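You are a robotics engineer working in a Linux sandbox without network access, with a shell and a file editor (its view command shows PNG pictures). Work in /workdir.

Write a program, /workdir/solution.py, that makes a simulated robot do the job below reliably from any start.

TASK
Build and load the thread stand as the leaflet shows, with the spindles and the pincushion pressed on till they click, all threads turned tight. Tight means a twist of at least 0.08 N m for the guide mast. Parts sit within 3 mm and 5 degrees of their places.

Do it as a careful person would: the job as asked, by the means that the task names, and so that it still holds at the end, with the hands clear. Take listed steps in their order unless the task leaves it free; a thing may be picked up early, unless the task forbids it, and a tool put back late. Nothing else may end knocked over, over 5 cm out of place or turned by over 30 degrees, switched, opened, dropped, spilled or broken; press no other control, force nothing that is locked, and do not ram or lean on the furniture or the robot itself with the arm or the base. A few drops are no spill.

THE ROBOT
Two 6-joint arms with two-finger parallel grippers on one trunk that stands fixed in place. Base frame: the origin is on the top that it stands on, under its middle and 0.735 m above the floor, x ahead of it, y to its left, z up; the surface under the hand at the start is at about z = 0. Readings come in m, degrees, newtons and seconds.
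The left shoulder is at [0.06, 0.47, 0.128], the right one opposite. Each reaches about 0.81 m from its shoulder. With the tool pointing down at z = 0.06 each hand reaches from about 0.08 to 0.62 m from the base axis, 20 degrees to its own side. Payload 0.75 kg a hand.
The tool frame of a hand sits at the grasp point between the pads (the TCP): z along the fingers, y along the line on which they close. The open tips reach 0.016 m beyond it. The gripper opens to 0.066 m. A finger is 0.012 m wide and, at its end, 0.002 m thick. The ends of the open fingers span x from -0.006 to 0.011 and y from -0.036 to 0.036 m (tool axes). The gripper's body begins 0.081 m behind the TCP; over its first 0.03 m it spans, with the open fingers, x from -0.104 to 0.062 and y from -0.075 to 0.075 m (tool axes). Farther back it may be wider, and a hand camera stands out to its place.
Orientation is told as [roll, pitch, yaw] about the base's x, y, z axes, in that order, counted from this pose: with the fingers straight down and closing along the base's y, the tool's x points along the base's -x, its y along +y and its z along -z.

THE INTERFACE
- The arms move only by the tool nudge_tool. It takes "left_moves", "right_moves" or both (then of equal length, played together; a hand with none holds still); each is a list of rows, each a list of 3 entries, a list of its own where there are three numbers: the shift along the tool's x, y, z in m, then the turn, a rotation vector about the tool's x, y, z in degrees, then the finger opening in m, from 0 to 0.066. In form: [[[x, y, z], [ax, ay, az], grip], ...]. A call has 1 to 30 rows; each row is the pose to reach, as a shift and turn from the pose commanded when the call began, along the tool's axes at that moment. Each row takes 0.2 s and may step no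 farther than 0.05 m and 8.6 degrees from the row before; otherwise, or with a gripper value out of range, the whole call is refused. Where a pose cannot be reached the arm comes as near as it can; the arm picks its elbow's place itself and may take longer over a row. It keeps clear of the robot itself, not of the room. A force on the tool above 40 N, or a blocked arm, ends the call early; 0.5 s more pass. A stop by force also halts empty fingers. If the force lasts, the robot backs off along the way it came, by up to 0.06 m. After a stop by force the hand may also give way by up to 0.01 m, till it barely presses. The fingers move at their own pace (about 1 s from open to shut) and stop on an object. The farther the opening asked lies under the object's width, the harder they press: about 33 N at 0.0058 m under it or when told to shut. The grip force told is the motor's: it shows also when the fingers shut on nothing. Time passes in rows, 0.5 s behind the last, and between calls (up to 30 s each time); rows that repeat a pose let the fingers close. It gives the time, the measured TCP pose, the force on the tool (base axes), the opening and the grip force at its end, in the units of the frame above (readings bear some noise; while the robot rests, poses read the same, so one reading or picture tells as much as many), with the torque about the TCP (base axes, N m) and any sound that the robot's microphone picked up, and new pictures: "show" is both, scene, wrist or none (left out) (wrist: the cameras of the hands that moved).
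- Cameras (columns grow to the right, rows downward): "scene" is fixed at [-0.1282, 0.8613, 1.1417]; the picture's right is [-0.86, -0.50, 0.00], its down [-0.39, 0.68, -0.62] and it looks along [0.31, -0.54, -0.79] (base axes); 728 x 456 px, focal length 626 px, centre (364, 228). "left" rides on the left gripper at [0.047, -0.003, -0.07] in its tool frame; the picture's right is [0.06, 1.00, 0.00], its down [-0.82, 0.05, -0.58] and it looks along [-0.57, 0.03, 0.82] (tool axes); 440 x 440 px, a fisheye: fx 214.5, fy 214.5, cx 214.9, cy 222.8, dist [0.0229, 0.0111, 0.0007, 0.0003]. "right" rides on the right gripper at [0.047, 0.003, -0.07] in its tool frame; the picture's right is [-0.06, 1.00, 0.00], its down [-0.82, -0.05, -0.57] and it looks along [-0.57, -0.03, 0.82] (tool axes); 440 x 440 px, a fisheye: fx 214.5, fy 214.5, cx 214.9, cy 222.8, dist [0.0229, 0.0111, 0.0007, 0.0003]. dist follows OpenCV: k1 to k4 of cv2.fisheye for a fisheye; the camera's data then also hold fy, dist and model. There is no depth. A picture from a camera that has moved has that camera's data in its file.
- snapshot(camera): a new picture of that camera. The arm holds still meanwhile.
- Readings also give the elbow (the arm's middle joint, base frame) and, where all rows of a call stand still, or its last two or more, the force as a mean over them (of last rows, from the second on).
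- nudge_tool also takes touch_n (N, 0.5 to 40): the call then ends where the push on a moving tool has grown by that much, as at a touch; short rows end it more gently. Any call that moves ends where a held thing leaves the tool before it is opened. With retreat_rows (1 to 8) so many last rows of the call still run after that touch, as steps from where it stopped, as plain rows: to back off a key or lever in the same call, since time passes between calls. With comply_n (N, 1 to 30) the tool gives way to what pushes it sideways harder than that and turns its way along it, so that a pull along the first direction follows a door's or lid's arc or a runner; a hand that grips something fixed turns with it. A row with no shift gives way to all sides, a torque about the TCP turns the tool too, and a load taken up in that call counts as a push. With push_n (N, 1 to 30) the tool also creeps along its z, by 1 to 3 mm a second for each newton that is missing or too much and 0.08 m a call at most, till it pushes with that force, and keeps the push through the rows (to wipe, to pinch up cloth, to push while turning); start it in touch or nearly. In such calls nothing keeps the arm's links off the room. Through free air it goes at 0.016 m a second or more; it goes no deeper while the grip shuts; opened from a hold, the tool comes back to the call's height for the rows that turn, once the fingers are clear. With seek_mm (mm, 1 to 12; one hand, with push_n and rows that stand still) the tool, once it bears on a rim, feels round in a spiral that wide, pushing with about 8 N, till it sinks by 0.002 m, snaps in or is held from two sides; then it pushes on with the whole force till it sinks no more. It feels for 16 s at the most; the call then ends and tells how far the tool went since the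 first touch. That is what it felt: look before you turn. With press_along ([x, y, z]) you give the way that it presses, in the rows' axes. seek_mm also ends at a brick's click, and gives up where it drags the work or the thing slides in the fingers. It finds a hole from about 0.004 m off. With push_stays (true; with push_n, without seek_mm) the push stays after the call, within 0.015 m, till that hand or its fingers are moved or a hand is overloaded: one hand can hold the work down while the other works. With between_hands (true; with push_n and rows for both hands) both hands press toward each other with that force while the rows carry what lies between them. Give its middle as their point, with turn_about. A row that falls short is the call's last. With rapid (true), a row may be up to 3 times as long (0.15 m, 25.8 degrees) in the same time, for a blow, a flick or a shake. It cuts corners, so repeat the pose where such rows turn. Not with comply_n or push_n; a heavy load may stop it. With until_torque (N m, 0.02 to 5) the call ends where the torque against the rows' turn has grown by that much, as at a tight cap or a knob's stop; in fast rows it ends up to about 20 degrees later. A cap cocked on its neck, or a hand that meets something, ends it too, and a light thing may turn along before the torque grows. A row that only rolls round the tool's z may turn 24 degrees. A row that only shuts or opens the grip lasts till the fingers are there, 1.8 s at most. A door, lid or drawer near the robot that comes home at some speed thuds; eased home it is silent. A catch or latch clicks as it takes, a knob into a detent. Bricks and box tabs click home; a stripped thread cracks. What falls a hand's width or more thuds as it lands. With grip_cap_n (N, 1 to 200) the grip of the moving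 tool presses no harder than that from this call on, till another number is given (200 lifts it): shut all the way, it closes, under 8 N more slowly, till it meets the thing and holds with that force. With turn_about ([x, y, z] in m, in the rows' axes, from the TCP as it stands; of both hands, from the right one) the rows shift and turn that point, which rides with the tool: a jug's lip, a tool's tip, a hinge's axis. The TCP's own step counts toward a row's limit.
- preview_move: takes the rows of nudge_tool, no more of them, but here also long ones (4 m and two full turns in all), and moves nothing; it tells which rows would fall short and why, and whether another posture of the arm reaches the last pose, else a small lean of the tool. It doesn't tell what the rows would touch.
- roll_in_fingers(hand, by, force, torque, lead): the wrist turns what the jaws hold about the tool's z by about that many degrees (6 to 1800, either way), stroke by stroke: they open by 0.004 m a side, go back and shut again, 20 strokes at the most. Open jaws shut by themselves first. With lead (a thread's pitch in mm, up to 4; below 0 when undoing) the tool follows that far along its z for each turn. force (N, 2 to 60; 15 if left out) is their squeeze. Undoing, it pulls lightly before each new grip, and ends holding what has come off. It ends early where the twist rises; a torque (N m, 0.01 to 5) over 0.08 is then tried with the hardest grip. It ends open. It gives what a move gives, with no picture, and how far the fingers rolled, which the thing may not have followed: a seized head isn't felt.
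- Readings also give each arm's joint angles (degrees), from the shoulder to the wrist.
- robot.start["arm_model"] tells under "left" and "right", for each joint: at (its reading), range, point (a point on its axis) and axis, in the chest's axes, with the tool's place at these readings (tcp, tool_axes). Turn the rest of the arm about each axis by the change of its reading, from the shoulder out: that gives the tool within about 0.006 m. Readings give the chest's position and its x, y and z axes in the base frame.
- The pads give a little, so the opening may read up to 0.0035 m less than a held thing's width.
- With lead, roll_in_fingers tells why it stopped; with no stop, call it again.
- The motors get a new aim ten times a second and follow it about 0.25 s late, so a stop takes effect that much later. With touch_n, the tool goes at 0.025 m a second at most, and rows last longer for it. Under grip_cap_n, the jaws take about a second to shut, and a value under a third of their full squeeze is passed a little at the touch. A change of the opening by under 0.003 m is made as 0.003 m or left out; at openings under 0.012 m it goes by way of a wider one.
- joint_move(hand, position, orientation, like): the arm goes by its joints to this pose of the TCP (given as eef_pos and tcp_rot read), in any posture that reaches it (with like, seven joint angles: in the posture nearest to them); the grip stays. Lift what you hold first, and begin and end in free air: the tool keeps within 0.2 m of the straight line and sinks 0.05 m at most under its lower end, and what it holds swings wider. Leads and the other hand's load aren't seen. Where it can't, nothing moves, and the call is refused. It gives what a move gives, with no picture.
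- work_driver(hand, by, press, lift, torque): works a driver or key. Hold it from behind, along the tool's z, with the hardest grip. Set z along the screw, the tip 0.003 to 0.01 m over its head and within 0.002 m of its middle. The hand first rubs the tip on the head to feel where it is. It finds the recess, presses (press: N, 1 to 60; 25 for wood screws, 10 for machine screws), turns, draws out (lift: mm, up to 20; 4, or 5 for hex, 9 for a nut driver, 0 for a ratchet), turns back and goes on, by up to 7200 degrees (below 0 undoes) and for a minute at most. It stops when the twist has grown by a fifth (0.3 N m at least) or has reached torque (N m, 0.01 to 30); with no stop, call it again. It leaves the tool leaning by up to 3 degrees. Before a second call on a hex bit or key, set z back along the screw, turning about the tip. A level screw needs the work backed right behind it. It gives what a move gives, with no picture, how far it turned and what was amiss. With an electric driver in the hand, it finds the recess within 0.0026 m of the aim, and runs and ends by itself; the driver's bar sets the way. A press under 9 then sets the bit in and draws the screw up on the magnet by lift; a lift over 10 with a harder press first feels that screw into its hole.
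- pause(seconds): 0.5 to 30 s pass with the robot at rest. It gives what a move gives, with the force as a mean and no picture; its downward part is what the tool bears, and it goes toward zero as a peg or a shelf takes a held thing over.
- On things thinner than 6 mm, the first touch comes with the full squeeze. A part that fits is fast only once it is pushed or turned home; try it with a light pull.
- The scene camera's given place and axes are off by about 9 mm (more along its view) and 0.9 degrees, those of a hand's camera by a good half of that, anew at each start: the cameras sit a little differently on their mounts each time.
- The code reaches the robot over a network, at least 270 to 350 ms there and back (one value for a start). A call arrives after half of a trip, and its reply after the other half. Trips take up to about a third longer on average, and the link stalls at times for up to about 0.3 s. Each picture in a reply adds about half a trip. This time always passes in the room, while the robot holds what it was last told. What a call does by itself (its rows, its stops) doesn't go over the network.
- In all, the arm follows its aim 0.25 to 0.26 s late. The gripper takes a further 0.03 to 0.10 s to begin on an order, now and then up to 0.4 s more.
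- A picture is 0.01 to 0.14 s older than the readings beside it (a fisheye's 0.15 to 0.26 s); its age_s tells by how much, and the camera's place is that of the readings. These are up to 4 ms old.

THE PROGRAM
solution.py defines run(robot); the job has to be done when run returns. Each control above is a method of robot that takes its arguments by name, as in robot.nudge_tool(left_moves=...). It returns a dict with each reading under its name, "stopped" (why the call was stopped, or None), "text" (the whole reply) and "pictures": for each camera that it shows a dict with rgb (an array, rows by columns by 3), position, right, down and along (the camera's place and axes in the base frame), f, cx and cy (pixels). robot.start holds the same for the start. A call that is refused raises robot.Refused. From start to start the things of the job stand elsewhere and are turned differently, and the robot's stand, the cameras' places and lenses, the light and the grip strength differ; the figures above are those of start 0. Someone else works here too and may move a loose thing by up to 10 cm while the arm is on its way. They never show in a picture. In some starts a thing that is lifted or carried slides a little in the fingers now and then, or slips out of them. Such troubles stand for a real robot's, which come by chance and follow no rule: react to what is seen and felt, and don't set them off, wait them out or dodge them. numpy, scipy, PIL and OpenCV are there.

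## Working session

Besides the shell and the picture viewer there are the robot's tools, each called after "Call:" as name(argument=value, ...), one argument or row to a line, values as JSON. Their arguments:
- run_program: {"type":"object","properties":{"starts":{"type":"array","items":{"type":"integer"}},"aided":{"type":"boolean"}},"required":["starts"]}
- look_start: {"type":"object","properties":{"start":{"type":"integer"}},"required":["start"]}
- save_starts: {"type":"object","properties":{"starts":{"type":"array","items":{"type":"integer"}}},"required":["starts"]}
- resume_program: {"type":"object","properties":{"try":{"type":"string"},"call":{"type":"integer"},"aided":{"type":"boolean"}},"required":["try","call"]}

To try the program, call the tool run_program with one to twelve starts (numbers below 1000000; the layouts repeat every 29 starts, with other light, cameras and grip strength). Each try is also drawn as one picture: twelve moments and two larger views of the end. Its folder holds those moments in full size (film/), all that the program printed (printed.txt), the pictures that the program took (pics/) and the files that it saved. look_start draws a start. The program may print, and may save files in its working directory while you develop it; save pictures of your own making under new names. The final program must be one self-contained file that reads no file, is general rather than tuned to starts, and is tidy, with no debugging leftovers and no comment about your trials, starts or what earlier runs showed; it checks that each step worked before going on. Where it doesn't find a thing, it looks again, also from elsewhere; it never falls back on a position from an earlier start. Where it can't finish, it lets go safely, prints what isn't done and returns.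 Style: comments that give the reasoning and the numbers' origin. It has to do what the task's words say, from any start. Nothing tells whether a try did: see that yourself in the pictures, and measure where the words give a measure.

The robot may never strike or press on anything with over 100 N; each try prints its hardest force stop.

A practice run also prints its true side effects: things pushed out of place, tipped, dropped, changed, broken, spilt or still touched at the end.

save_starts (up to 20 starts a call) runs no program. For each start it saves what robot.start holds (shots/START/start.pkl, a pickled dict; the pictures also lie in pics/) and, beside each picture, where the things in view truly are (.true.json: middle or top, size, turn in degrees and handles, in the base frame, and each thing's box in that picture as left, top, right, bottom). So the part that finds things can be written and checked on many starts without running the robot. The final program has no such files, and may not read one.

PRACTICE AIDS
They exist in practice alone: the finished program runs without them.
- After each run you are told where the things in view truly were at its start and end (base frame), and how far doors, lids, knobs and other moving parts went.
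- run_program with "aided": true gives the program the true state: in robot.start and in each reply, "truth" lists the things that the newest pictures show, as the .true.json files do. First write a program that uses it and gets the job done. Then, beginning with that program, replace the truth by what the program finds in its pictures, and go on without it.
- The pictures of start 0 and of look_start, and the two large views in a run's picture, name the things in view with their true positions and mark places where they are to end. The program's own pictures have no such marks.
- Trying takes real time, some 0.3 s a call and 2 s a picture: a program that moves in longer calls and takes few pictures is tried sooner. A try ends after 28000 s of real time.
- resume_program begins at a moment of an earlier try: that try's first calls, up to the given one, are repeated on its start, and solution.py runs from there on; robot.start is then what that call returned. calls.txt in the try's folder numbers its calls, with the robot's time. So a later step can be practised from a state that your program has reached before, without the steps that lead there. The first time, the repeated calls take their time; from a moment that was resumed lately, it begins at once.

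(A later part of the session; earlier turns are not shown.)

```bash
cd /workdir && cat src/p1_geometry.py src/p2b_shapes.py dev.py
```

```text
import contextlib
import copy
import itertools
from collections import namedtuple

import cv2
import numpy as np
from scipy.ndimage import gaussian_filter1d, maximum_filter1d
from scipy.spatial.transform import Rotation

cv2.setNumThreads(1)

# ----------------------------------------------------------------------------
# Rigid motions. A pose is a 4 x 4 matrix; lengths are in m, angles in radians.
# ----------------------------------------------------------------------------
MM = 1e-3
DEG = np.pi / 180
EX, EY, UP = np.eye(3)


class Trouble(Exception):
    """A step did not work; the text says what was seen or felt."""


def unit(v):
    return np.asarray(v, float) / (np.linalg.norm(v, axis=-1, keepdims=True) + 1e-12)


def norm(v):
    return float(np.linalg.norm(v))


def wrap(angle):
    return (angle + np.pi) % (2 * np.pi) - np.pi


def turn(vector):
    """The rotation matrix of a rotation vector."""
    return cv2.Rodrigues(np.array(vector, float).reshape(3, 1))[0]


def turn_vector(rotation):
    return Rotation.from_matrix(rotation).as_rotvec()


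def turn_onto(a, b):
    """The shortest rotation that takes direction a to direction b."""
    axis = np.cross(a, b)
    if norm(axis) < 1e-9:
        axis = 1e-12 * np.cross(a, EX if abs(a[0]) < 0.9 else EY)
    return turn(axis / norm(axis) * np.arctan2(norm(axis), np.dot(a, b)))


def angle_between(a, b):
    return float(np.arccos(np.clip(unit(a) @ unit(b), -1, 1)))


def pose(position=(0, 0, 0), rotation=np.eye(3)):
    matrix = np.eye(4)
    matrix[:3, :3], matrix[:3, 3] = rotation, position
    return matrix


def flat_pose(x, y, yaw, z=0.0):
    return pose((x, y, z), turn(yaw * UP))


def yaw_of(matrix):
    return float(np.arctan2(matrix[1, 0], matrix[0, 0]))


def inverse(matrix):
    return pose(-matrix[:3, :3].T @ matrix[:3, 3], matrix[:3, :3].T)


def apply(matrix, points):
    return np.asarray(points) @ matrix[:3, :3].T + matrix[:3, 3]


def shifted(matrix, shift):
    return pose(shift) @ matrix


def from_twist(twist):
    return pose(twist[:3], turn(twist[3:]))


def to_twist(matrix):
    return np.r_[matrix[:3, 3], turn_vector(matrix[:3, :3])]


def between(a, b, step=0.02, step_angle=6 * DEG):
    """Poses along the straight way from a (left out) to b."""
    twist = to_twist(inverse(a) @ b)
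    count = int(np.ceil(max(norm(twist[:3]) / step, norm(twist[3:]) / step_angle, 1e-6)))
    return [a @ from_twist(twist * (i + 1) / count) for i in range(count)]


TOOL_DOWN = np.diag([-1.0, 1.0, -1.0])  # the tool's axes at roll, pitch, yaw = 0


def tool_axes(yaw, lean=0.0):
    """Fingers down, the camera looking toward yaw; lean > 0 swings the tips that way."""
    return turn(yaw * UP) @ turn(-lean * EY) @ TOOL_DOWN


# ----------------------------------------------------------------------------
# The arm's kinematics; the link lengths are those of robot.start["arm_model"].
# ----------------------------------------------------------------------------
UPPER_ARM = np.array([0.06, 0.0, 0.30])  # shoulder to elbow, with the shoulder at 0
FOREARM = 0.30
HAND_LENGTH = 0.20  # wrist to TCP
SHOULDER = {"left": np.array([0.06, 0.47, 0.128]), "right": np.array([0.06, -0.47, 0.128])}
SIDE = {"left": 1, "right": -1}


def about_y(angle):
    c, s = np.cos(angle), np.sin(angle)
    return np.array([[c, 0, s], [0, 1, 0], [-s, 0, c]])


def about_z(angle):
    c, s = np.cos(angle), np.sin(angle)
    return np.array([[c, -s, 0], [s, c, 0], [0, 0, 1]])


def forward(hand, q, stretch=(0.0, 0.0)):
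    """The tool's pose at six joint angles; stretch lengthens the two long links."""
    sense = -SIDE[hand]
    axes = about_z(sense * q[0]) @ about_y(q[1])
    point = SHOULDER[hand] + axes @ (UPPER_ARM + stretch[0] * UP)
    axes = axes @ about_y(q[2])
    point = point + axes[:, 2] * (FOREARM + stretch[1])
    axes = axes @ about_z(sense * q[3]) @ about_y(q[4]) @ about_z(sense * q[5])
    return pose(point + HAND_LENGTH * axes[:, 2], axes)


def joints_for(hand, tool):
    """The elbow-up joint angles for a tool pose; a pose out of reach gives the stretched arm."""
    sense, upper = -SIDE[hand], norm(UPPER_ARM)
    bend = np.arctan2(UPPER_ARM[0], UPPER_ARM[2])
    wrist = tool[:3, 3] - HAND_LENGTH * tool[:3, 2] - SHOULDER[hand]
    span = np.clip(norm(wrist), 0.05, upper + FOREARM - 1e-6)
    swing = np.arctan2(wrist[1], wrist[0])
    elbow = np.arccos((span**2 - upper**2 - FOREARM**2) / (2 * upper * FOREARM)) + bend
    shoulder = (np.arctan2(np.hypot(*wrist[:2]), wrist[2]) - bend
                - np.arccos((span**2 + upper**2 - FOREARM**2) / (2 * upper * span)))
    rest = (about_z(swing) @ about_y(shoulder + elbow)).T @ tool[:3, :3]
    return np.array([sense * swing, shoulder, elbow, sense * np.arctan2(rest[1, 2], rest[0, 2]),
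                     np.arccos(np.clip(rest[2, 2], -1, 1)),
                     sense * np.arctan2(rest[2, 1], -rest[2, 0])])


class Round:
    """A turned shape: (radius, height) corners in mm from the foot up, and how its
    silhouette looks. rings are further circles in it: (radius, height, look)."""

    def __init__(self, profile, look, rings=(), spacing=2.5):
        corners = MM * np.array([(0, profile[0][1]), *profile, (0, profile[-1][1])], float)
        self.radii, self.heights = corners.T
        self.look, self.spacing = look, spacing * MM
        rise = unit(np.diff(corners, axis=0))
        self.normals = np.c_[rise[:, 1], -rise[:, 0]]  # of each face: outward and upward parts
        # Each convex corner is a circle, of which a stretch can be part of the silhouette.
        circles = [(self._circle(*corners[i + 1], look), self.normals[i], self.normals[i + 1])
                   for i in range(len(rise) - 1)
                   if rise[i, 0] * rise[i + 1, 1] - rise[i, 1] * rise[i + 1, 0] > 1e-3]
        self.circles = np.vstack([points for points, _, _ in circles])
        self.faces = [np.vstack([c[0][:, 6:9] * c[k][0] + UP * c[k][1] for c in circles]) for k in (1, 2)]
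        self.rings = np.vstack([np.zeros((0, 13))] + [self._circle(MM * r, MM * z, ring_look)
                                                      for r, z, ring_look in rings])

    def _circle(self, radius, height, look):
        return ring_edge(height * UP, radius, look, max(12, int(2 * np.pi * radius / self.spacing)))

    def radius_at(self, height):
        return np.interp(height, self.heights + 1e-9 * np.arange(len(self.heights)), self.radii, 0, 0)

    def _hidden(self, points, eye, beyond):
        """Whether the shape lies before these points, or with beyond, anywhere on their rays."""
        steps = 3 * self.radii.max() * np.linspace(-1 if beyond else 0.02, 1, 41) ** 3
        probes = points[:, None] + steps[:, None] * unit(eye - points)[:, None]
        return (np.hypot(probes[..., 0], probes[..., 1]) < self.radius_at(probes[..., 2]) - 0.3 * MM).any(1)

    def outline(self, eye):
        rim = self.circles.copy()
        facing = [((eye - rim[:, :3]) * normals).sum(1) for normals in self.faces]
        rim[:, 6:9] = unit(self.faces[0] * abs(facing[1])[:, None] + self.faces[1] * abs(facing[0])[:, None])
        edges = [rim[facing[0] * facing[1] < 0]]
        bearing, distance = np.arctan2(eye[1], eye[0]), np.hypot(eye[0], eye[1]) + 1e-9
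        for i, (outward, upward) in enumerate(self.normals):
            radii, heights = self.radii[i:i + 2], self.heights[i:i + 2]
            count = int(round(np.hypot(np.ptp(radii), np.ptp(heights)) / self.spacing))
            if outward < 0.05 or not count:
                continue
            cosine = (radii[0] - upward / outward * (eye[2] - heights[0])) / distance
            for side in (1, -1) if abs(cosine) < 1 else ():
                radial = about_z(bearing + side * np.arccos(cosine))[:, 0]
                ends = radii[:, None] * radial + heights[:, None] * UP
                edges.append(line_edge(*ends, outward * radial + upward * UP, self.look, min(count, 24)))
        edges = np.vstack(edges)
        edges = edges[~self._hidden(edges[:, :3], eye, True)]
        return np.vstack([edges, self.rings[~self._hidden(self.rings[:, :3], eye, False)]])


"""development helpers: load the parts, draw fits"""
import glob,sys,pickle,time,os
os.environ['OMP_NUM_THREADS']='1'; os.environ['OPENBLAS_NUM_THREADS']='1'
for _f in sorted(glob.glob('/workdir/src/p*.py')): exec(compile(open(_f).read(),_f,'exec'),globals())
np.set_printoptions(precision=2,suppress=True,linewidth=200)
def overlay(view,items,k=2,crop=None,mask=False,gamma=.75):
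    """items: (pose in world, outline)"""
    im=cv2.resize(view.rgb,None,fx=k,fy=k,interpolation=cv2.INTER_CUBIC); im=np.uint8(255*(im/255)**gamma)
    if mask: m=cv2.resize(view.free,None,fx=k,fy=k,interpolation=cv2.INTER_NEAREST)==0; im[m,2]=np.minimum(im[m,2],215)+40
    for M,outline in items:
        C=inverse(view.camera)@M; E=outline(inverse(C)[:3,3]); uv=view.project(apply(C,E[:,:3])); ok=view.shows(uv)
        if not ok.any(): continue
        st,_=edge_profiles(view,C,outline,2); d,h=nearest_edges(st,2)
        for q,g in zip(uv[ok],(h>EDGE_FLOOR)&(abs(d)<1)):
            cv2.circle(im,tuple(np.int32((q+.5)*k*16-8)),14,(0,255,0) if g else (255,0,0),-1,cv2.LINE_AA,4)
    if crop is not None: x,y,w=[int(c*k) for c in crop]; im=cv2.getRectSubPix(im,(2*w,2*w),(x,y))
    return im
def sheet(ims,cols,out='/workdir/v/m.png'):
    h=max(i.shape[0] for i in ims); w=max(i.shape[1] for i in ims)
    ims=[cv2.copyMakeBorder(np.ascontiguousarray(i),0,h-i.shape[0],0,w-i.shape[1],0) for i in ims]
    while len(ims)%cols: ims.append(np.zeros_like(ims[0]))
    cv2.imwrite(out,np.vstack([np.hstack(ims[i:i+cols]) for i in range(0,len(ims),cols)])[:,:,::-1])

# ---------------- harness
import copy,json
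class Spy:
    """wraps the robot: counts and logs calls (without pixels), keeps the truth"""
    def __init__(s,robot,n=0,verbose=True):
        s.r=robot; s.start=robot.start; s.n=n; s.Refused=robot.Refused; s.truth={}; s.verbose=verbose
        s.f=open('log.pkl','wb'); s.t=open('trace.txt','w'); s.rec('start',{},robot.start)
    def rec(s,name,k,r):
        q=dict(r); q.pop('arm_model',None)
        q['pictures']={c:dict(p,rgb=cv2.imencode('.png',p['rgb'])[1]) for c,p in (r.get('pictures') or {}).items()}
        pickle.dump((s.n,name,k,q),s.f); s.f.flush()
        txt=' '.join(l for l in r.get('text','').split('\n') if not l.startswith(('left_','right_','chest','t:','left joints allow','right joints allow','stops so far','hardest press')))
        kk={a:(len(b) if a.endswith('moves') else b) for a,b in k.items()}
        h='left' if 'left_moves' in k or k.get('hand')=='left' else 'right'
        rd='' if 't' not in r else 't%.1f %s %s F%s T%s w%.1f f%.0f'%(r['t'],np.array(r[h+'_eef_pos'])*1e3,r[h+'_tcp_rot'],r[h+'_ft_force'],r[h+'_wrist_torque'],r[h+'_width']*1e3,r[h+'_finger_force'])
        print(s.n,name,kk,rd,'STOP:'+r['stopped'] if r.get('stopped') else '',txt if name!='snapshot' else '',file=s.t,flush=True)
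    def note(s,*a): print('  #',*a,file=s.t,flush=True)
    def __getattr__(s,name):
        f=getattr(s.r,name)
        def g(**k):
            r=f(**k); s.n+=1; s.rec(name,k,r); return r
        return g
def read_log(folder):
    f=open(folder+'/log.pkl','rb'); L=[]
    while True:
        try: n,name,k,r=pickle.load(f)
        except EOFError: return L
        for p in r['pictures'].values(): p['rgb']=cv2.imdecode(p['rgb'],1)
        L.append((n,name,k,r))
def save(rig,name,**extra):
    r=rig.robot; rig.robot=None; rep=rig.reply; rig.reply={k:v for k,v in rep.items() if k not in('pictures','arm_model')}
    pickle.dump((r.n,rig,extra),open(f'cp_{name}.pkl','wb')); rig.robot=r; rig.reply=rep; r.note('checkpoint',name,r.n)
def load(robot,path):
    n,rig,extra=pickle.load(open('/workdir/runs/'+path,'rb')); rig.robot=Spy(robot,n); rig.reply.update(robot.start); return rig,extra
def start_no(): return int(os.getcwd().split('start')[-1])
def truth0(s):
    allt={}
    for c in ['scene','left','right']:
        for t in json.load(open(f'/workdir/shots/{s%29}/pics/000_{c}.true.json'))['things']: allt[(t['name'],tuple(t['centre']))]=t
    return [t for k,t in sorted(allt.items())]
def side_view(v,origin,xdir,ydir,xr,yr,k=6,grid=10,gamma=.7):
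    """rectify onto a plane: ranges in mm, k px/mm, y up"""
    xs=np.arange(xr[0],xr[1],1/k); ys=np.arange(yr[1],yr[0],-1/k); X,Y=np.meshgrid(xs,ys)
    uv=v.pixels(np.array(origin)+MM*(X[...,None]*np.array(xdir)+Y[...,None]*np.array(ydir))).astype(np.float32)
    im=cv2.remap(v.rgb,uv[...,0],uv[...,1],cv2.INTER_CUBIC); im=np.uint8(255*(im/255)**gamma); o=im.copy()
    for x in range(int(np.ceil(xr[0]/grid))*grid,xr[1],grid): c=int((x-xr[0])*k); cv2.line(o,(c,0),(c,9999),(0,255,255),1); cv2.putText(im,str(x),(c+2,12),0,.35,(255,255,0))
    for y in range(int(np.ceil(yr[0]/grid))*grid,yr[1],grid): c=int((yr[1]-y)*k); cv2.line(o,(0,c),(9999,c),(0,255,255),1); cv2.putText(im,str(y),(0,c-2),0,.35,(255,255,0))
    return cv2.addWeighted(im,.8,o,.2,0)
def survey_log(s,run='020'):
    L=read_log(f'/workdir/runs/{run}_start{s}'); cal=Calibration(L[0][3]); V=[]; rep=dict(L[0][3])
    for n,name,k,r in L[1:]:
        rep.update(r)
        if name=='snapshot' and k['camera']!='scene': h=k['camera']; v=View(h,r['pictures'][h],rep[h+'_width'],cal.mount[h]); cal.locate(v); V.append(v)
    return cal,V
SURVEYS=(0,1,2,6,7,11,13,16,22,24,26,28)

# ---------------- running the job in practice
import traceback
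def hook(spy):
    def debug(*a):
        if a[0] in('step','trouble'):
            save(a[1],f'{a[0]}{a[2]}_{spy.n}')
        elif a[0]=='picture':
            _,view,M,kind=a; im=overlay(view,[(M,kind.outline)],k=2)
            cv2.imwrite(f'ov_{spy.n:04d}_{kind.name.replace(" ","_")}.jpg',im[:,:,::-1])
        elif a[0]=='learn': spy.note(*a)
    return debug
def main(robot,resume=None,until=None):
    global DEBUG
    t0=time.process_time()
    if resume:
        b,extra=load(robot,resume)
    else: b=Builder(Spy(robot))
    DEBUG=hook(b.robot)
    try:
        if not resume:
            b.search(b.survey()); save(b,f'found_{b.robot.n}')
        if until: del STEPS[until:]
        b.build(); print('DONE')
    except Trouble as t: print('GAVE UP',t)
    except Exception: print(traceback.format_exc()[-900:])
    print('calls',b.robot.n,'cpu %.0f'%(time.process_time()-t0),'t',b.reply['t'])
import copyreg
def kind_by_name(n): return next(k for k in [*PARTS,PLATE,EASEL,POST,HAND,FOOT] if k.name==n)
copyreg.pickle(Kind,lambda k:(kind_by_name,(k.name,)))
class End(Exception): pass
class Replay:
    """gives the recorded replies of a try, whatever is asked"""
    Refused=End
    def __init__(s,folder,n=0,stop=10**9,quiet=True):
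        s.L=read_log('/workdir/runs/'+folder); s.start=s.L[0][3]; s.L=[e for e in s.L[1:] if e[0]>n]; s.n=n; s.stop=stop; s.quiet=quiet
    def note(s,*a):
        if not s.quiet: print('  #',*a)
    def __getattr__(s,name):
        def g(**k):
            if not s.L or s.n>=s.stop: raise End()
            s.n,nm,kk,r=s.L.pop(0); assert nm==name,(s.n,nm,name); return r
        return g
def views_from(b,folder,calls):
    """views of recorded snapshots, located with b's calibration"""
    rep={}; V=[]
    for n,name,k,r in read_log('/workdir/runs/'+folder):
        rep.update(r)
        if name=='snapshot' and n in calls:
            h=k['camera']; v=View(h,r['pictures'][h],rep[h+'_width'],b.calibration.mount[h]); v.white=b.white[h]; b.calibration.locate(v); v.n=n; V.append(v)
    return V
def cp(path):
    return pickle.load(open(glob.glob('/workdir/runs/'+path)[-1],'rb'))[1]
```

```bash
cd /workdir && cat src/p2_edges.py src/p3_calibration.py
```

```text
# ----------------------------------------------------------------------------
# Pictures, and fitting the outlines of known shapes to their edges.
#
# An outline is an array with a row for each edge point, in the shape's frame:
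# the point, the edge's direction, the outward direction, a weight for red, green
# and blue (the weighted colour rises outward), and 1 where it may also fall.
# ----------------------------------------------------------------------------
DARKER = (0.33, 0.33, 0.33, 0)
BRIGHTER = (-0.33, -0.33, -0.33, 0)
ANY_SHADE = (0.33, 0.33, 0.33, 1)
PROFILE_STEP = 0.5  # px between the samples across an edge
EDGE_FLOOR = 0.02  # relative change per px that grain and soft shadows stay under
# Straight edges fit best with the lens's centre this many px off the given one.
CENTRE_OFFSET = np.array([-0.2, -0.9])


class View:
    """A hand camera's picture, with the readings that belong to it."""

    def __init__(self, hand, picture, width, nominal_mount):
        self.hand, self.width, self.rgb = hand, width, picture["rgb"]
        self.focal = np.array([picture["f"], picture["fy"]])
        self.centre = np.array([picture["cx"], picture["cy"]]) + CENTRE_OFFSET
        self.dist = np.array(picture["dist"])
        self.read = camera_of(picture) @ inverse(nominal_mount)
        self.joints = joints_for(hand, self.read)
        self.tool = self.camera = None  # true poses, set by the calibration
        self.jitter = np.eye(4)  # what the calibration's model leaves over in this picture
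        self.free = np.ones(self.rgb.shape[:2], np.uint8)
        self.white = np.ones(3)

    def _radius_factor(self, angle):
        return 1 + angle**2 * np.polyval(self.dist[::-1], angle**2)

    def project(self, points):
        """Pixels of points in the camera's frame (OpenCV's fisheye model)."""
        points = np.asarray(points, float)
        aside = np.hypot(points[..., 0], points[..., 1]) + 1e-12
        angle = np.arctan2(aside, points[..., 2])
        scale = angle * self._radius_factor(angle) / aside
        return points[..., :2] * scale[..., None] * self.focal + self.centre

    def pixels(self, points):
        return self.project(apply(inverse(self.camera), points))

    def ray(self, pixel):
        flat = (np.asarray(pixel, float) - self.centre) / self.focal
        angle = radius = norm(flat) + 1e-9
        for _ in range(8):
            angle = radius / self._radius_factor(angle)
        return self.camera[:3, :3] @ np.r_[flat / radius * np.sin(angle), np.cos(angle)]

    def at_height(self, pixel, z):
        ray = self.ray(pixel)
        return self.camera[:3, 3] + ray * (z - self.camera[2, 3]) / min(ray[2], -1e-3)

    def shows(self, pixels):
        """Which pixels lie in the picture and are not covered."""
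        index = np.round(pixels).astype(int)
        limit = np.array(self.free.shape[::-1]) - 3
        inside = ((index >= 3) & (index < limit)).all(-1)
        index = np.clip(index, 0, limit)
        return inside & (self.free[index[..., 1], index[..., 0]] > 0)

    def colours(self, pixels):
        grid = np.atleast_2d(pixels).astype(np.float32)
        grid = grid if grid.ndim == 3 else grid[None]
        found = cv2.remap(self.rgb.astype(np.float32), grid[..., 0], grid[..., 1],
                          cv2.INTER_LINEAR, borderMode=cv2.BORDER_REPLICATE)
        return found.reshape(np.shape(pixels)[:-1] + (3,))

    def uncover(self):
        """Everything inside the fisheye's image circle (67 degrees) counts as seen."""
        self.free[:] = 0
        cv2.circle(self.free, tuple(np.int32(self.centre)), int(1.17 * self.focal[0]), 1, -1)

    def cover_fingers(self):
        for side in (1, -1):
            corners = FINGER_SHADOW * [1, side, 1] + [0, side * self.width / 2, 0]
            rim = np.vstack([np.linspace(a, b, 10) for a, b in zip(corners, np.roll(corners, -1, 0))])
            cv2.fillPoly(self.free, [np.int32(np.round(self.pixels(apply(self.tool, rim))))], 0)

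    def cover(self, points, free=0):
        """Leave out the part of the picture that the hull of these points takes up; or take it in."""
        local = apply(inverse(self.camera), points)
        local = local[local[:, 2] > 0]
        if len(local) > 2:
            hull = cv2.convexHull(np.int32(np.round(self.project(local))))
            cv2.fillConvexPoly(self.free, hull, free)
            cv2.polylines(self.free, [hull], True, free, 15 if free else 3)


def camera_of(picture):
    u, _, v = np.linalg.svd(np.c_[picture["right"], picture["down"], picture["along"]])
    return pose(picture["position"], u @ v)


def line_edge(a, b, outward, look, count):
    a, b = np.array(a, float), np.array(b, float)
    points = a + (b - a) * ((np.arange(count) + 0.5) / count)[:, None]
    return np.hstack([points, np.tile(np.r_[unit(b - a), outward, look], (count, 1))])


def ring_edge(centre, radius, look, count):
    angle = np.arange(count) * 2 * np.pi / count
    outward = np.c_[np.cos(angle), np.sin(angle), 0 * angle]
    return np.hstack([centre + radius * outward, np.cross(UP, outward), outward,
                      np.tile(look, (count, 1))])


def slab_edges(eye, half, bottom, top, side_look, top_look, spacing):
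    """A slab's silhouette: the lower edge of a side that faces the eye, else the upper one."""
    edges = []
    for axis, sign in itertools.product((0, 1), (1, -1)):
        outward, along = sign * np.eye(3)[axis], half[1 - axis] * np.eye(3)[1 - axis]
        facing = sign * eye[axis] > half[axis]
        middle = half[axis] * outward + UP * (bottom if facing else top)
        edges.append(line_edge(middle - along, middle + along, outward, side_look if facing else top_look,
                               max(3, int(2 * half[1 - axis] / spacing))))
    return np.vstack(edges)


def edge_profiles(view, in_camera, outline, reach):
    """For the outline's visible points: how strongly the picture shows such an edge at each
    offset up to reach px, and how that offset changes with a twist of the shape."""
    edges = outline(inverse(in_camera)[:3, 3])
    edges = edges[view.shows(view.project(apply(in_camera, edges[:, :3])))]
    if not len(edges):
        return np.zeros((0, int(2 * reach / PROFILE_STEP) + 1)), np.zeros((0, 6))
    points, tiny = edges[:, :3], 1e-5
    pixel = view.project(apply(in_camera, points))
    slope = np.stack([view.project(apply(in_camera, points + tiny * e)) - pixel
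                      for e in np.eye(3)], -1) / tiny
    along = unit(np.einsum("nij,nj->ni", slope, edges[:, 3:6]))
    normal = along[:, ::-1] * [1, -1]
    normal *= np.sign(np.einsum("ni,nij,nj->n", normal, slope, edges[:, 6:9]))[:, None]
    by_shift = np.einsum("ni,nij->nj", normal, slope)
    margin = 4
    offsets = np.arange(-reach - margin, reach + margin + 0.01, PROFILE_STEP)
    grid = pixel[:, None] + offsets[:, None] * normal[:, None]
    samples = view.colours(np.vstack([grid + k * along[:, None] for k in (-1.2, 0, 1.2)]))
    samples = samples.reshape(3, len(points), -1, 3).mean(0) / view.white
    # Dividing by the local level makes an edge in shadow count as much as one in the light.
    change = (gaussian_filter1d(samples, 1.4, axis=1, order=1) / PROFILE_STEP
              / (gaussian_filter1d(samples.mean(2, keepdims=True), 8, axis=1) + 12))
    strength = np.einsum("nsc,nc->ns", change, edges[:, 9:12])
    strength = np.where(edges[:, 12:13] > 0, abs(strength), strength) * view.shows(grid)
    cut = int(margin / PROFILE_STEP)
    return strength[:, cut:-cut], np.hstack([by_shift, np.cross(points, by_shift)])


def nearest_edges(strength, reach):
    """The offset and strength of each profile's best peak, nearer ones preferred."""
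    offsets = np.arange(-reach, reach + 0.01, PROFILE_STEP)
    peak = (strength[:, 1:-1] > strength[:, :-2]) & (strength[:, 1:-1] >= strength[:, 2:])
    merit = peak * np.maximum(strength[:, 1:-1], 0) * np.exp(-(offsets[1:-1] / reach) ** 2)
    rows, best = np.arange(len(strength)), merit.argmax(1) + 1
    a, b, c = (strength[rows, best + k] for k in (-1, 0, 1))
    found = merit.max(1) > 0
    fine = np.where(found, (a - c) / np.minimum(2 * (a - 2 * b + c), -1e-9), 0)
    return offsets[best] + PROFILE_STEP * fine, b * found


Fit = namedtuple("Fit", "z weight found seen")


def fit_outlines(pairs, place, size, search=True):
    """Find the unknowns z (a priori standard normal) for which the outlines lie on the edges.

    pairs are (view, outline); place(z) gives each shape's pose in its view's camera frame.
    Gives z, its inverse covariance, and for each pair how many points were found and seen.
    """
    def linearise(z):
        poses, tiny = place(z), 1e-3
        back = [inverse(p) for p in poses]
        steps = np.array([[b @ p for b, p in zip(back, place(z + tiny * e))] for e in np.eye(size)])
        twists = np.concatenate([steps[..., :3, 3], steps[..., [2, 0, 1], [1, 2, 0]]], -1)
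        return twists.transpose(1, 2, 0) / tiny

    def measure(z, reach):
        parts = [edge_profiles(view, p, outline, reach) for (view, outline), p in zip(pairs, place(z))]
        owner = np.concatenate([np.full(len(s), i) for i, (s, _) in enumerate(parts)]).astype(int)
        return (np.vstack([s for s, _ in parts]),
                np.vstack([j @ t for (_, j), t in zip(parts, twists)]), owner)

    z = np.zeros(size)
    twists = linearise(z)
    for spread in (1.0, 0.3) if search else ():
        _, jacobian, _ = measure(z, 1)
        if len(jacobian) < 6:
            break
        doubt = spread * np.percentile(np.linalg.norm(jacobian, axis=1), 80)
        if doubt < 1.2:
            break
        reach = int(np.clip(2.5 * doubt, 4, 45))
        strength, jacobian, _ = measure(z, reach)
        z = z + search_edges(strength, jacobian, reach, z, spread)
        twists = linearise(z) if spread == 1.0 else twists
    for reach in (4, 3, 2):
        strength, jacobian, owner = measure(z, reach)
        offset, height = nearest_edges(strength, reach)
        trust, step = np.clip(height / EDGE_FLOOR - 1, 0, 2) / 2, np.zeros(size)
        for scale in (0.6 * reach, 0.4 * reach, 0.8):
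            # Neighbouring points err alike, so each counts as if it were 0.7 px uncertain.
            weight = trust / (1 + ((offset - jacobian @ step) / scale) ** 2) ** 2 / 0.7**2
            normal = jacobian.T @ (jacobian * weight[:, None]) + np.eye(size)
            step = np.linalg.solve(normal, jacobian.T @ (weight * offset) - z)
        z = z + step
    good = (trust > 0) & (abs(offset - jacobian @ step) < 1.0)
    return Fit(z, normal, np.bincount(owner, good, len(pairs)), np.bincount(owner, None, len(pairs)))


def search_edges(strength, jacobian, reach, z, spread):
    """The step of z that puts the most points on an edge, by ever narrower random trials."""
    rng = np.random.default_rng(0)
    _, gain, ways = np.linalg.svd(jacobian, full_matrices=False)
    ways = ways[: max(1, int((gain > 0.5 * np.sqrt(len(jacobian))).sum()))]
    moves, rows = jacobian @ ways.T, np.arange(len(jacobian))
    merit = np.tanh(np.maximum(strength, 0) / (3 * EDGE_FLOOR))
    mean, factor = np.zeros(len(ways)), spread * np.eye(len(ways))
    for _ in range(7):
        blur = max(1.0, 0.3 * np.median(np.linalg.norm(moves @ factor, axis=1)) / PROFILE_STEP)
        soft = gaussian_filter1d(maximum_filter1d(merit, int(blur) | 1, axis=1), 0.6 * blur, axis=1)
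        soft[:, [0, -1]] = 0
        trials = mean + rng.standard_normal((800, len(ways))) @ factor.T
        index = np.clip(((trials @ moves.T + reach) / PROFILE_STEP + 0.5).astype(int), 0, soft.shape[1] - 1)
        score = 60 * soft[rows, index].mean(1) - 0.5 * ((trials @ ways + z) ** 2).sum(1)
        best = trials[np.argsort(-score)[:30]]
        mean = best.mean(0)
        factor = np.linalg.cholesky(1.4 * np.atleast_2d(np.cov(best.T)) + 1e-8 * np.eye(len(ways)))
    return mean @ ways


# ----------------------------------------------------------------------------
# Calibration: one Kalman filter for both arms' errors, the cameras' mounts, the
# mat and the stand's base plate. Every picture that shows them improves it.
# ----------------------------------------------------------------------------
# The mat and the plate, measured in rectified pictures. The plate's x runs along it
# toward the pincushion's peg, its y from the bobbin pins toward the masts' studs.
MAT_HALF = np.array([0.429, 0.169])
MAT_TOP = 0.009
TABLE_HALF = np.array([0.615, 0.39])  # the mat lies within 0.01 m of the middle of a top 0.01 m larger
PLATE_HALF = np.array([0.130, 0.065])
PLATE_TOP = 0.014
HOLES = [np.array([x, 0.0, PLATE_TOP]) for x in (-0.068, 0.0, 0.068)]
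HOLE_RADIUS = 0.004
PINS = [np.array([x, -0.0465, PLATE_TOP]) for x in (-0.068, 0.0, 0.068)]
STUDS = [np.array([x, 0.047, PLATE_TOP]) for x in (-0.110, 0.110)]
PEG = np.array([0.110, -0.043, PLATE_TOP])
STUD_SHAPE = Round([(2.8, 0), (2.8, 8), (2, 9)], (-1.5, 0.6, 0.6, 0), spacing=2)
PEG_SHAPE = Round([(4, 0), (4, 9)], (-0.8, 0.2, 0.5, 0), spacing=2)

# A finger's edges as its camera sees them (tool frame, y from the pad's face), triangulated
# from pictures at several openings; and a loose rim round all that the finger covers.
FINGER_EDGES = [((8.27, 2.27, 15), (15.27, 18.0, -20), (0, 1, 1), 14),
                ((8, 0.12, 15.84), (0, 0.12, 15.84), (0, -1, 0), 5),
                ((-2.1, 0.25, 14), (-21.6, 5.58, -40), (0, -1, 0), 16)]
FINGER_SHADOW = MM * np.array([[9.5, -1, 17], [-3, -1, 17], [-37, 8.5, -80], [-37, 120, -80],
                               [30, 120, -50], [26, 40, -38], [17, 19, -19], [9.5, 3, 17]])


def finger_outline(width):
    edges = [line_edge((MM * np.array(a) + width / 2 * EY) * [1, side, 1],
                       (MM * np.array(b) + width / 2 * EY) * [1, side, 1],
                       np.array(outward) * [1, side, 1], DARKER, count)
             for a, b, outward, count in FINGER_EDGES for side in (1, -1)]
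    return lambda eye: np.vstack(edges)


def mat_outline(eye):
    return slab_edges(eye, MAT_HALF, -MAT_TOP, 0, DARKER, DARKER, 0.015)


def plate_outline(eye):
    # The plate is told by its blue-green tint, which the shadow beside it lacks.
    edges = [slab_edges(eye, PLATE_HALF, 0, PLATE_TOP, (1.6, -0.65, -0.65, 0), (2, -1, -1, 0), 0.006)]
    edges += [ring_edge(hole, HOLE_RADIUS, DARKER, 10) for hole in HOLES]
    for place, shape in ((STUDS[0], STUD_SHAPE), (STUDS[1], STUD_SHAPE), (PEG, PEG_SHAPE)):
        edges.append(shape.outline(eye - place) + np.r_[place, np.zeros(10)])
    return np.vstack(edges)


class Calibration:
    # For each arm: six joint offsets, the shoulder's place, two link lengths, the camera's
    # mount. The spreads follow the task's figures (2 to 6 degrees at the tool; a camera some
    # 5 mm and 0.5 degrees off, more along its view).
    ARM_SPREAD = np.r_[DEG * np.array([1.3, 0.8, 0.8, 2.5, 2.0, 2.5]), [1.2 * MM] * 5,
                       MM * np.array([4, 4, 9]), [0.35 * DEG] * 3]
    ARM = {"left": slice(0, 17), "right": slice(17, 34)}
    FLAT = {"mat": slice(34, 37), "plate": slice(37, 40)}  # x, y, yaw
    # What no model explains of one reading: the encoders' steps and the gears' play.
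    JITTER = np.r_[[0.5 * MM] * 3, [0.12 * DEG] * 3]

    def __init__(self, start):
        self.state = np.zeros(40)
        self.covariance = np.diag(np.r_[self.ARM_SPREAD, self.ARM_SPREAD, [1e-6] * 6] ** 2)
        self.mount = {hand: inverse(tool_reading(start, hand)) @ camera_of(start["pictures"][hand])
                      for hand in SIDE}

    def tool(self, hand, joints, state=None):
        """Where the tool truly is when the joints read so."""
        errors = (self.state if state is None else state)[self.ARM[hand]]
        return shifted(forward(hand, joints + errors[:6], errors[9:11]), errors[6:9])

    def joints(self, hand, tool):
        """What the joints read when the tool truly is there."""
        errors = self.state[self.ARM[hand]]
        aim = shifted(tool, -errors[6:9])
        joints = joints_for(hand, aim)
        stretch = forward(hand, joints, errors[9:11])[:3, 3] - forward(hand, joints)[:3, 3]
        return joints_for(hand, shifted(aim, -stretch)) - errors[:6]

    def camera_in_tool(self, hand, state=None):
        errors = (self.state if state is None else state)[self.ARM[hand]]
        return self.mount[hand] @ from_twist(errors[11:])

    def frame(self, name, state=None):
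        return flat_pose(*(self.state if state is None else state)[self.FLAT[name]], MAT_TOP)

    def locate(self, view):
        """Give a view the poses that the readings and the calibration so far tell."""
        view.tool = self.tool(view.hand, view.joints) @ view.jitter
        view.camera = view.tool @ self.camera_in_tool(view.hand)
        view.uncover()
        view.cover_fingers()

    def doubt(self, name, shift, angle, guess=None):
        """Admit that the mat or the plate may have moved so far, or start from a new guess."""
        part = self.FLAT[name]
        if guess is not None:
            self.state[part] = guess
            self.covariance[part, :] = self.covariance[:, part] = 0
        self.covariance[part, part] += np.diag([shift, shift, angle]) ** 2

    def _absorb(self, fit, factor):
        size = len(self.state)
        self.state = self.state + factor @ fit.z[:size]
        self.covariance = factor @ np.linalg.inv(fit.weight)[:size, :size] @ factor.T

    def learn_mount(self, views):
        """Place a camera on its hand by where it sees the fingers."""
        factor = np.linalg.cholesky(self.covariance)
        for view in views:
            view.uncover()
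        fit = fit_outlines(
            [(view, finger_outline(view.width)) for view in views],
            lambda z: [inverse(self.camera_in_tool(views[0].hand, self.state + factor @ z))] * len(views),
            len(self.state))
        good = fit.found.sum() > 0.75 * fit.seen.sum()
        if good:
            self._absorb(fit, factor)
        for view in views:
            self.locate(view)
        return good

    def learn(self, view, names):
        """Refine the filter and the view's pose by the mat, the plate or both in it, unless
        the picture lacks most of their edges. Gives how many edge points of each it found."""
        factor, size = np.linalg.cholesky(self.covariance), len(self.state)

        def place(z):
            state = self.state + factor @ z[:size]
            tool = self.tool(view.hand, view.joints, state) @ from_twist(self.JITTER * z[size:])
            world = inverse(tool @ self.camera_in_tool(view.hand, state))
            return [world @ self.frame(name, state) for name in names]

        outlines = {"mat": mat_outline, "plate": plate_outline}
        fit = fit_outlines([(view, outlines[name]) for name in names], place, size + 6)
        if DEBUG: DEBUG('learn', names, fit.found, fit.seen, '%.1f' % norm(fit.z))
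        if fit.found.sum() < 20 or (fit.found < 0.5 * fit.seen - 6).any() or norm(fit.z) > 7:
            return np.zeros(len(names))
        view.jitter = from_twist(self.JITTER * fit.z[size:])
        self._absorb(fit, factor)
        self.locate(view)
        return fit.found


def tool_reading(reply, hand):
    rotation = Rotation.from_euler("xyz", reply[hand + "_tcp_rot"], degrees=True).as_matrix()
    return pose(reply[hand + "_eef_pos"], rotation @ TOOL_DOWN)
```

```bash
cd /workdir && cat src/p4_motion.py src/p5_parts.py
```

```text
# ----------------------------------------------------------------------------
# Moving the arms. All poses here are true poses; the calibration turns them
# into joint readings, and a model of the soft servos turns those into commands.
# ----------------------------------------------------------------------------
OPEN = 0.066
# Friction leaves a soft joint up to PLAY short of its aim in the way that it last moved.
PLAY = DEG * np.array([0.07, 0.75, 0.24, 0.05, 0.14, 0.03])
MAX_ROWS = 30
# A row may step 0.05 m and 8.6 degrees; taking up the play needs the rest.
ROW_SHIFT, ROW_TURN = 0.028, 4.8 * DEG


class Arm:
    def __init__(self, rig, hand):
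        self.rig, self.hand = rig, hand
        self.slack = np.zeros(6)  # how much of the play each command has taken up
        self.aim = self.sent = None  # the joints last aimed at, and the pose sent for them
        self.grip = OPEN
        self.load = None

    @property
    def joints(self):
        return joints_for(self.hand, tool_reading(self.rig.reply, self.hand))

    @property
    def tool(self):
        return self.rig.calibration.tool(self.hand, self.joints)

    @property
    def width(self):
        return self.rig.reply[self.hand + "_width"]

    @property
    def force(self):
        return np.array(self.rig.reply[self.hand + "_ft_force"])

    def command(self, joints, slack):
        """The pose to ask for, for the joints to come to rest so. The arm's weight pulls the
        shoulder down by about 2.2 degrees for each m of reach, and the elbow by 0.4."""
        reach = norm((apply(forward(self.hand, joints), -0.1 * UP) - SHOULDER[self.hand])[:2])
        return forward(self.hand, joints - DEG * np.array([0, 2.2 * reach, 0.4, 0, 0, 0]) + slack)

    def anchor(self):
        """Take it that nothing pushes on the arm: what is left of the last aim is then an
        error of the model, and the next rows make up for it."""
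        self.aim = self.joints
        self.sent = self.command(self.aim, self.slack)

    def _row(self, origin):
        self.sent = self.command(self.aim, self.slack)
        twist = to_twist(inverse(origin) @ self.sent)
        return [list(twist[:3]), list(twist[3:] / DEG), self.grip]

    def rows(self, path, touching=False):
        """A row for each pose, with the friction's play taken up. In touch the rows go on
        from the last aim, and the shoulder's play, worth some newtons of push, is left alone."""
        if not touching or self.sent is None:
            self.anchor()
        origin, rows = self.sent, []
        for tool in path:
            aim = self.rig.calibration.joints(self.hand, tool)
            change, self.aim = wrap(aim - self.aim), aim
            change[1] *= not touching
            # The play is taken up faster than the joint moves, but not at once.
            self.slack = np.clip(self.slack + 6 * change, -PLAY, PLAY)
            rows.append(self._row(origin))
        return rows

    def relax(self):
        """Aim at where the hand is, so that it pushes no more and stays put when it lets go."""
        origin = self.command(self.joints, self.slack) if self.sent is None else self.sent
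        self.aim, self.slack = self.joints, np.zeros(6)
        shift, twist, grip = self._row(origin)
        self.nudge([[[part * x for x in shift], [part * x for x in twist], grip] for part in (0.5, 1)])

    def nudge(self, rows, **options):
        reply = self.rig.call("nudge_tool", **{self.hand + "_moves": rows}, **options)
        if reply["stopped"] or "push_n" in options:
            self.sent = None
        return reply

    def follow(self, path, **options):
        return self.rig.follow({self.hand: path}, **options)

    def line(self, goal, step=0.02, **options):
        """Move straight to a pose, step m a row, and ease in over the last rows."""
        path = between(self.tool, goal, min(step, ROW_SHIFT), ROW_TURN)
        before = path[-2] if len(path) > 1 else self.tool
        return self.follow(path[:-1] + between(before, goal, step / 2.5, ROW_TURN / 2.5), **options)

    def miss(self, goal, point=(0, 0, 0)):
        """From where a point of the tool is to where it would be at the goal."""
        return apply(goal, point) - apply(self.tool, point)

    def hold_still(self, rows=1, **options):
        return self.nudge([[[0, 0, 0], [0, 0, 0], self.grip]] * rows, **options)

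    def roll(self, angle, sink=0.0, step=23 * DEG, **options):
        """Turn the last joint alone, clockwise as the camera looks, and sink along its axis."""
        count = int(np.ceil(abs(angle) / step)) or 1
        self.sent = None
        return self.nudge([[[0, 0, sink * part], [0, 0, angle / DEG * part], self.grip]
                           for part in np.arange(1, count + 1) / count], **options)

    def roll_to(self, end):
        """The roll that brings the last joint to this angle from its middle."""
        return end + SIDE[self.hand] * self.joints[5]

    def set_grip(self, opening, **options):
        self.grip = float(np.clip(opening, 0, OPEN))
        return self.hold_still(**options)


class Rig:
    """The robot, its calibration and its latest readings."""

    def __init__(self, robot):
        self.robot, self.reply = robot, dict(robot.start)
        self.calibration = Calibration(robot.start)
        self.arms = {hand: Arm(self, hand) for hand in SIDE}
        self.white = {hand: np.ones(3) for hand in SIDE}  # what grey looks like to each camera
        self.sounds = []

    def call(self, name, **arguments):
        reply = getattr(self.robot, name)(**arguments)
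        self.reply.update(reply)
        self.sounds += [str(reply["heard"])] if reply.get("heard") else []
        return reply

    def follow(self, paths, touching=False, **options):
        """Move one hand or both along poses; gives the reason if the robot stopped on the way."""
        for first in range(0, min(map(len, paths.values())), MAX_ROWS):
            moves = {hand + "_moves": self.arms[hand].rows(path[first:first + MAX_ROWS], touching)
                     for hand, path in paths.items()}
            stopped = self.call("nudge_tool", **moves, **options)["stopped"]
            if stopped:
                for hand in paths:
                    self.arms[hand].sent = None
                return stopped
        return None

    def look(self, hand):
        picture = self.robot.snapshot(camera=hand)["pictures"][hand]
        view = View(hand, picture, self.arms[hand].width, self.calibration.mount[hand])
        view.white = self.white[hand]
        self.calibration.locate(view)
        return view




# ----------------------------------------------------------------------------
# The parts: their looks, their bulk and where to grip them. Sizes are in mm,
# measured in rectified pictures; a part's origin is the middle of its foot.
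# ----------------------------------------------------------------------------
class Solid:
    """An upright cylinder (one half-width) or a box (two) between two heights, in mm."""

    def __init__(self, half, bottom, top, x=0, y=0):
        self.centre = MM * np.array([x, y, (bottom + top) / 2])
        self.half = MM * np.r_[half, (top - bottom) / 2]

    def distance(self, points):
        local = points - self.centre
        if len(self.half) == 2:
            local = np.stack([np.hypot(local[..., 0], local[..., 1]), local[..., 2]], -1)
        beyond = abs(local) - self.half
        return np.sqrt((np.maximum(beyond, 0) ** 2).sum(-1)) + np.minimum(beyond.max(-1), 0)

    def points(self, spacing):
        """Points on the surface, at most this far apart."""
        ticks = [np.linspace(-h, h, int(np.ceil(2 * h / spacing)) + 1) for h in self.half]
        if len(self.half) == 2:
            count = max(8, int(2 * np.pi * self.half[0] / spacing))
            return np.vstack([ring_edge(self.centre + z * UP, self.half[0], DARKER, count)[:, :3]
                              for z in ticks[1]])
        grid = np.array(list(itertools.product(*ticks)))
        return self.centre + grid[(abs(grid) > self.half - 1e-9).any(1)]


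# tone: (red - green) + i (blue - yellow) over the brightness, and how far its hue varies.
# look: the weights of red, green and blue whose sum rises from this colour to grey.
Colour = namedtuple("Colour", "tone spread look")
BLUE = Colour(-0.12 + 0.88j, 16 * DEG, (0.6, 0.3, -0.9, 0))
BEIGE = Colour(0.07 - 0.22j, 25 * DEG, (-0.9, 0, 0.9, 0))
PINK = Colour(0.9 - 0.03j, 14 * DEG, (-0.45, 0.8, -0.2, 0))
RED = Colour(1.12 - 0.5j, 11 * DEG, (-0.8, 0.2, 0.6, 0))
WOOD = Colour(0.22 - 0.40j, 25 * DEG, (-0.8, 0, 0.8, 0))
THREADS = {"blue": BLUE, "beige": BEIGE, "pink": PINK}  # the leaflet's order, toward the peg


class Kind:
    """grip: the height at which the pads hold it; width: what the opening then reads;
    rests: the tilts in degrees, other than upright, at which it can lie; round: whether
    it is the same from all sides."""

    def __init__(self, name, outline, solids, colours=(), grip=0, width=0, rests=()):
        self.name, self.outline, self.solids, self.colours = name, outline, solids, colours
        self.grip, self.width, self.rests = MM * grip, MM * width, DEG * np.array(rests)
        self.points = np.vstack([solid.points(0.008) for solid in solids])
        self.middle = self.points[:, 2].max() / 2 * UP
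        self.radius = np.hypot(*self.points[:, :2].T).max()
        self.round = all(len(solid.half) == 2 for solid in solids)
        # For colours to be looked up, a round part needs points on its end faces too.
        inner = [self.points * [part, part, 1] for part in ((1, 0.65) if self.round else (1,))]
        self.skin = np.vstack([points[abs(self.distance(points)) < MM] for points in inner])

    def distance(self, points):
        return np.min([solid.distance(points) for solid in self.solids], 0)


def block(half, height, holes=()):
    """The outline of a wooden block with holes (x, radius) along its middle."""
    rings = [ring_edge(MM * np.array([x, 0, height]), MM * radius, DARKER, int(3 * radius)) for x, radius in holes]
    return lambda eye: np.vstack([slab_edges(eye, MM * np.array(half), 0, MM * height,
                                             WOOD.look, WOOD.look, 0.005), *rings])


MAST = Kind("mast",
            Round([(7, 0), (7, 136), (3.8, 136), (3.8, 148), (3, 149)], ANY_SHADE,
                  [(7, 136, ANY_SHADE), (3.8, 148, ANY_SHADE)], spacing=2.5).outline,
            [Solid(7, 0, 136), Solid(3.8, 136, 149)], (), 112, 12.5, [90])
SPINDLE = Kind("spindle", Round([(3.9, 0), (3.9, 89), (3, 90)], ANY_SHADE, [(3.9, 89, ANY_SHADE)], spacing=2).outline,
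               [Solid(3.9, 0, 90)], (), 68, 6.6, [90])
HOLDER = Kind("cone holder",
              Round([(17.8, 3), (17.8, 3.3), (11.8, 3.3), (9, 29.6)], BRIGHTER, [(4.4, 29.6, DARKER)]).outline,
              [Solid(18, 0, 3.3), Solid(11.5, 3.3, 16), Solid(10, 16, 30)], (), 18, 19.5, [107, 180])
CUSHION = Kind("pincushion",
               Round([(14.2, 0), (14.2, 10.5), (16, 14), (16.5, 18.5), (15.5, 23), (11, 27.5)], RED.look,
                     [(4, 0, DARKER), (14.2, 0, WOOD.look)]).outline,
               [Solid(14.2, 0, 11), Solid(16.5, 11, 25), Solid(11, 25, 28)], (WOOD, RED), 17, 32, [83, 180])
CONES = [Kind(name + " cone",
              Round([(21.3, 6), (17.5, 65.5)], colour.look,
                    [(6.4, 73, DARKER), (10.2, 73, BRIGHTER), (24.9, 4, BRIGHTER)]).outline,
              [Solid(25, 0, 5), Solid(21.3, 5, 35), Solid(19.5, 35, 66), Solid(10, 66, 73)],
              (colour,), 48, 38, [97]) for name, colour in THREADS.items()]
BOBBINS = [Kind(name + " bobbin", Round([(12.6, 0), (12.6, 11)], colour.look, [(2.9, 11, DARKER)]).outline,
                [Solid(12.6, 0, 11)], (colour,), 8, 24.1, [90]) for name, colour in THREADS.items()]
BAR = Kind("guide bar", block((122, 10), 9, [(-110, 4.6), (-68, 2.3), (0, 2.3), (68, 2.3), (110, 4.6)]), [Solid((122, 10), 0, 9)], (WOOD,), 6.5, 19)
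RACK = Kind("rack", block((114, 30), 24), [Solid((114, 30), 0, 24)], (WOOD,))
RACK_SLOTS = [(MAST, -0.09), (SPINDLE, -0.045), (SPINDLE, 0.0), (SPINDLE, 0.045), (MAST, 0.09)]
RACK_FLOOR = 0.004  # the height at which the masts and spindles stand in the rack
PLATE = Kind("base", plate_outline,
             [Solid(PLATE_HALF / MM, 0, 14), Solid(4, 14, 23, *PEG[:2] / MM),
              *[Solid(3, 14, 23, *stud[:2] / MM) for stud in STUDS],
              *[Solid(2.5, 14, 30, *pin[:2] / MM) for pin in PINS]])
# The leaflet's easel, from the middle of its foot up its slope, and the robot's own post and feet.
EASEL = Kind("easel", None, [Solid((215, 15), -10, 305, 0, 15)])
POST = Kind("post", None, [Solid(65, 0, 600)])
FOOT = Kind("arm's foot", None, [Solid(112, 0, 50)])
# The hand in the tool's frame, from the task's figures and pictures of one hand by the other:
# the fingers' rail, the motor, the fisheye, the second camera, the wrist and, roughly, the fingers.
HAND = Kind("hand", None, [Solid((22, 76), -108, -72), Solid((32, 30), -200, -108, -3), Solid((20, 11), -93, -70, 42),
                           Solid((35, 23), -135, -82, -70), Solid((45, 45), -230, -135), Solid((25, 45), -72, 16)])


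class Thing:
    def __init__(self, kind, where):
        self.kind, self.pose = kind, where
        self.carrier = self.seat = None  # the plate or the rack, and its pose on that
        self.in_hand = self.doubt = None  # while it is held: its pose in the tool's frame, and the covariance

    @property
    def middle(self):
        return apply(self.pose, self.kind.middle)

    @property
    def points(self):
        return apply(self.pose, self.kind.points)

    @property
    def tilt(self):
        return angle_between(self.pose[:3, 2], UP)

    def distance(self, points):
        return self.kind.distance(apply(inverse(self.pose), points))
```

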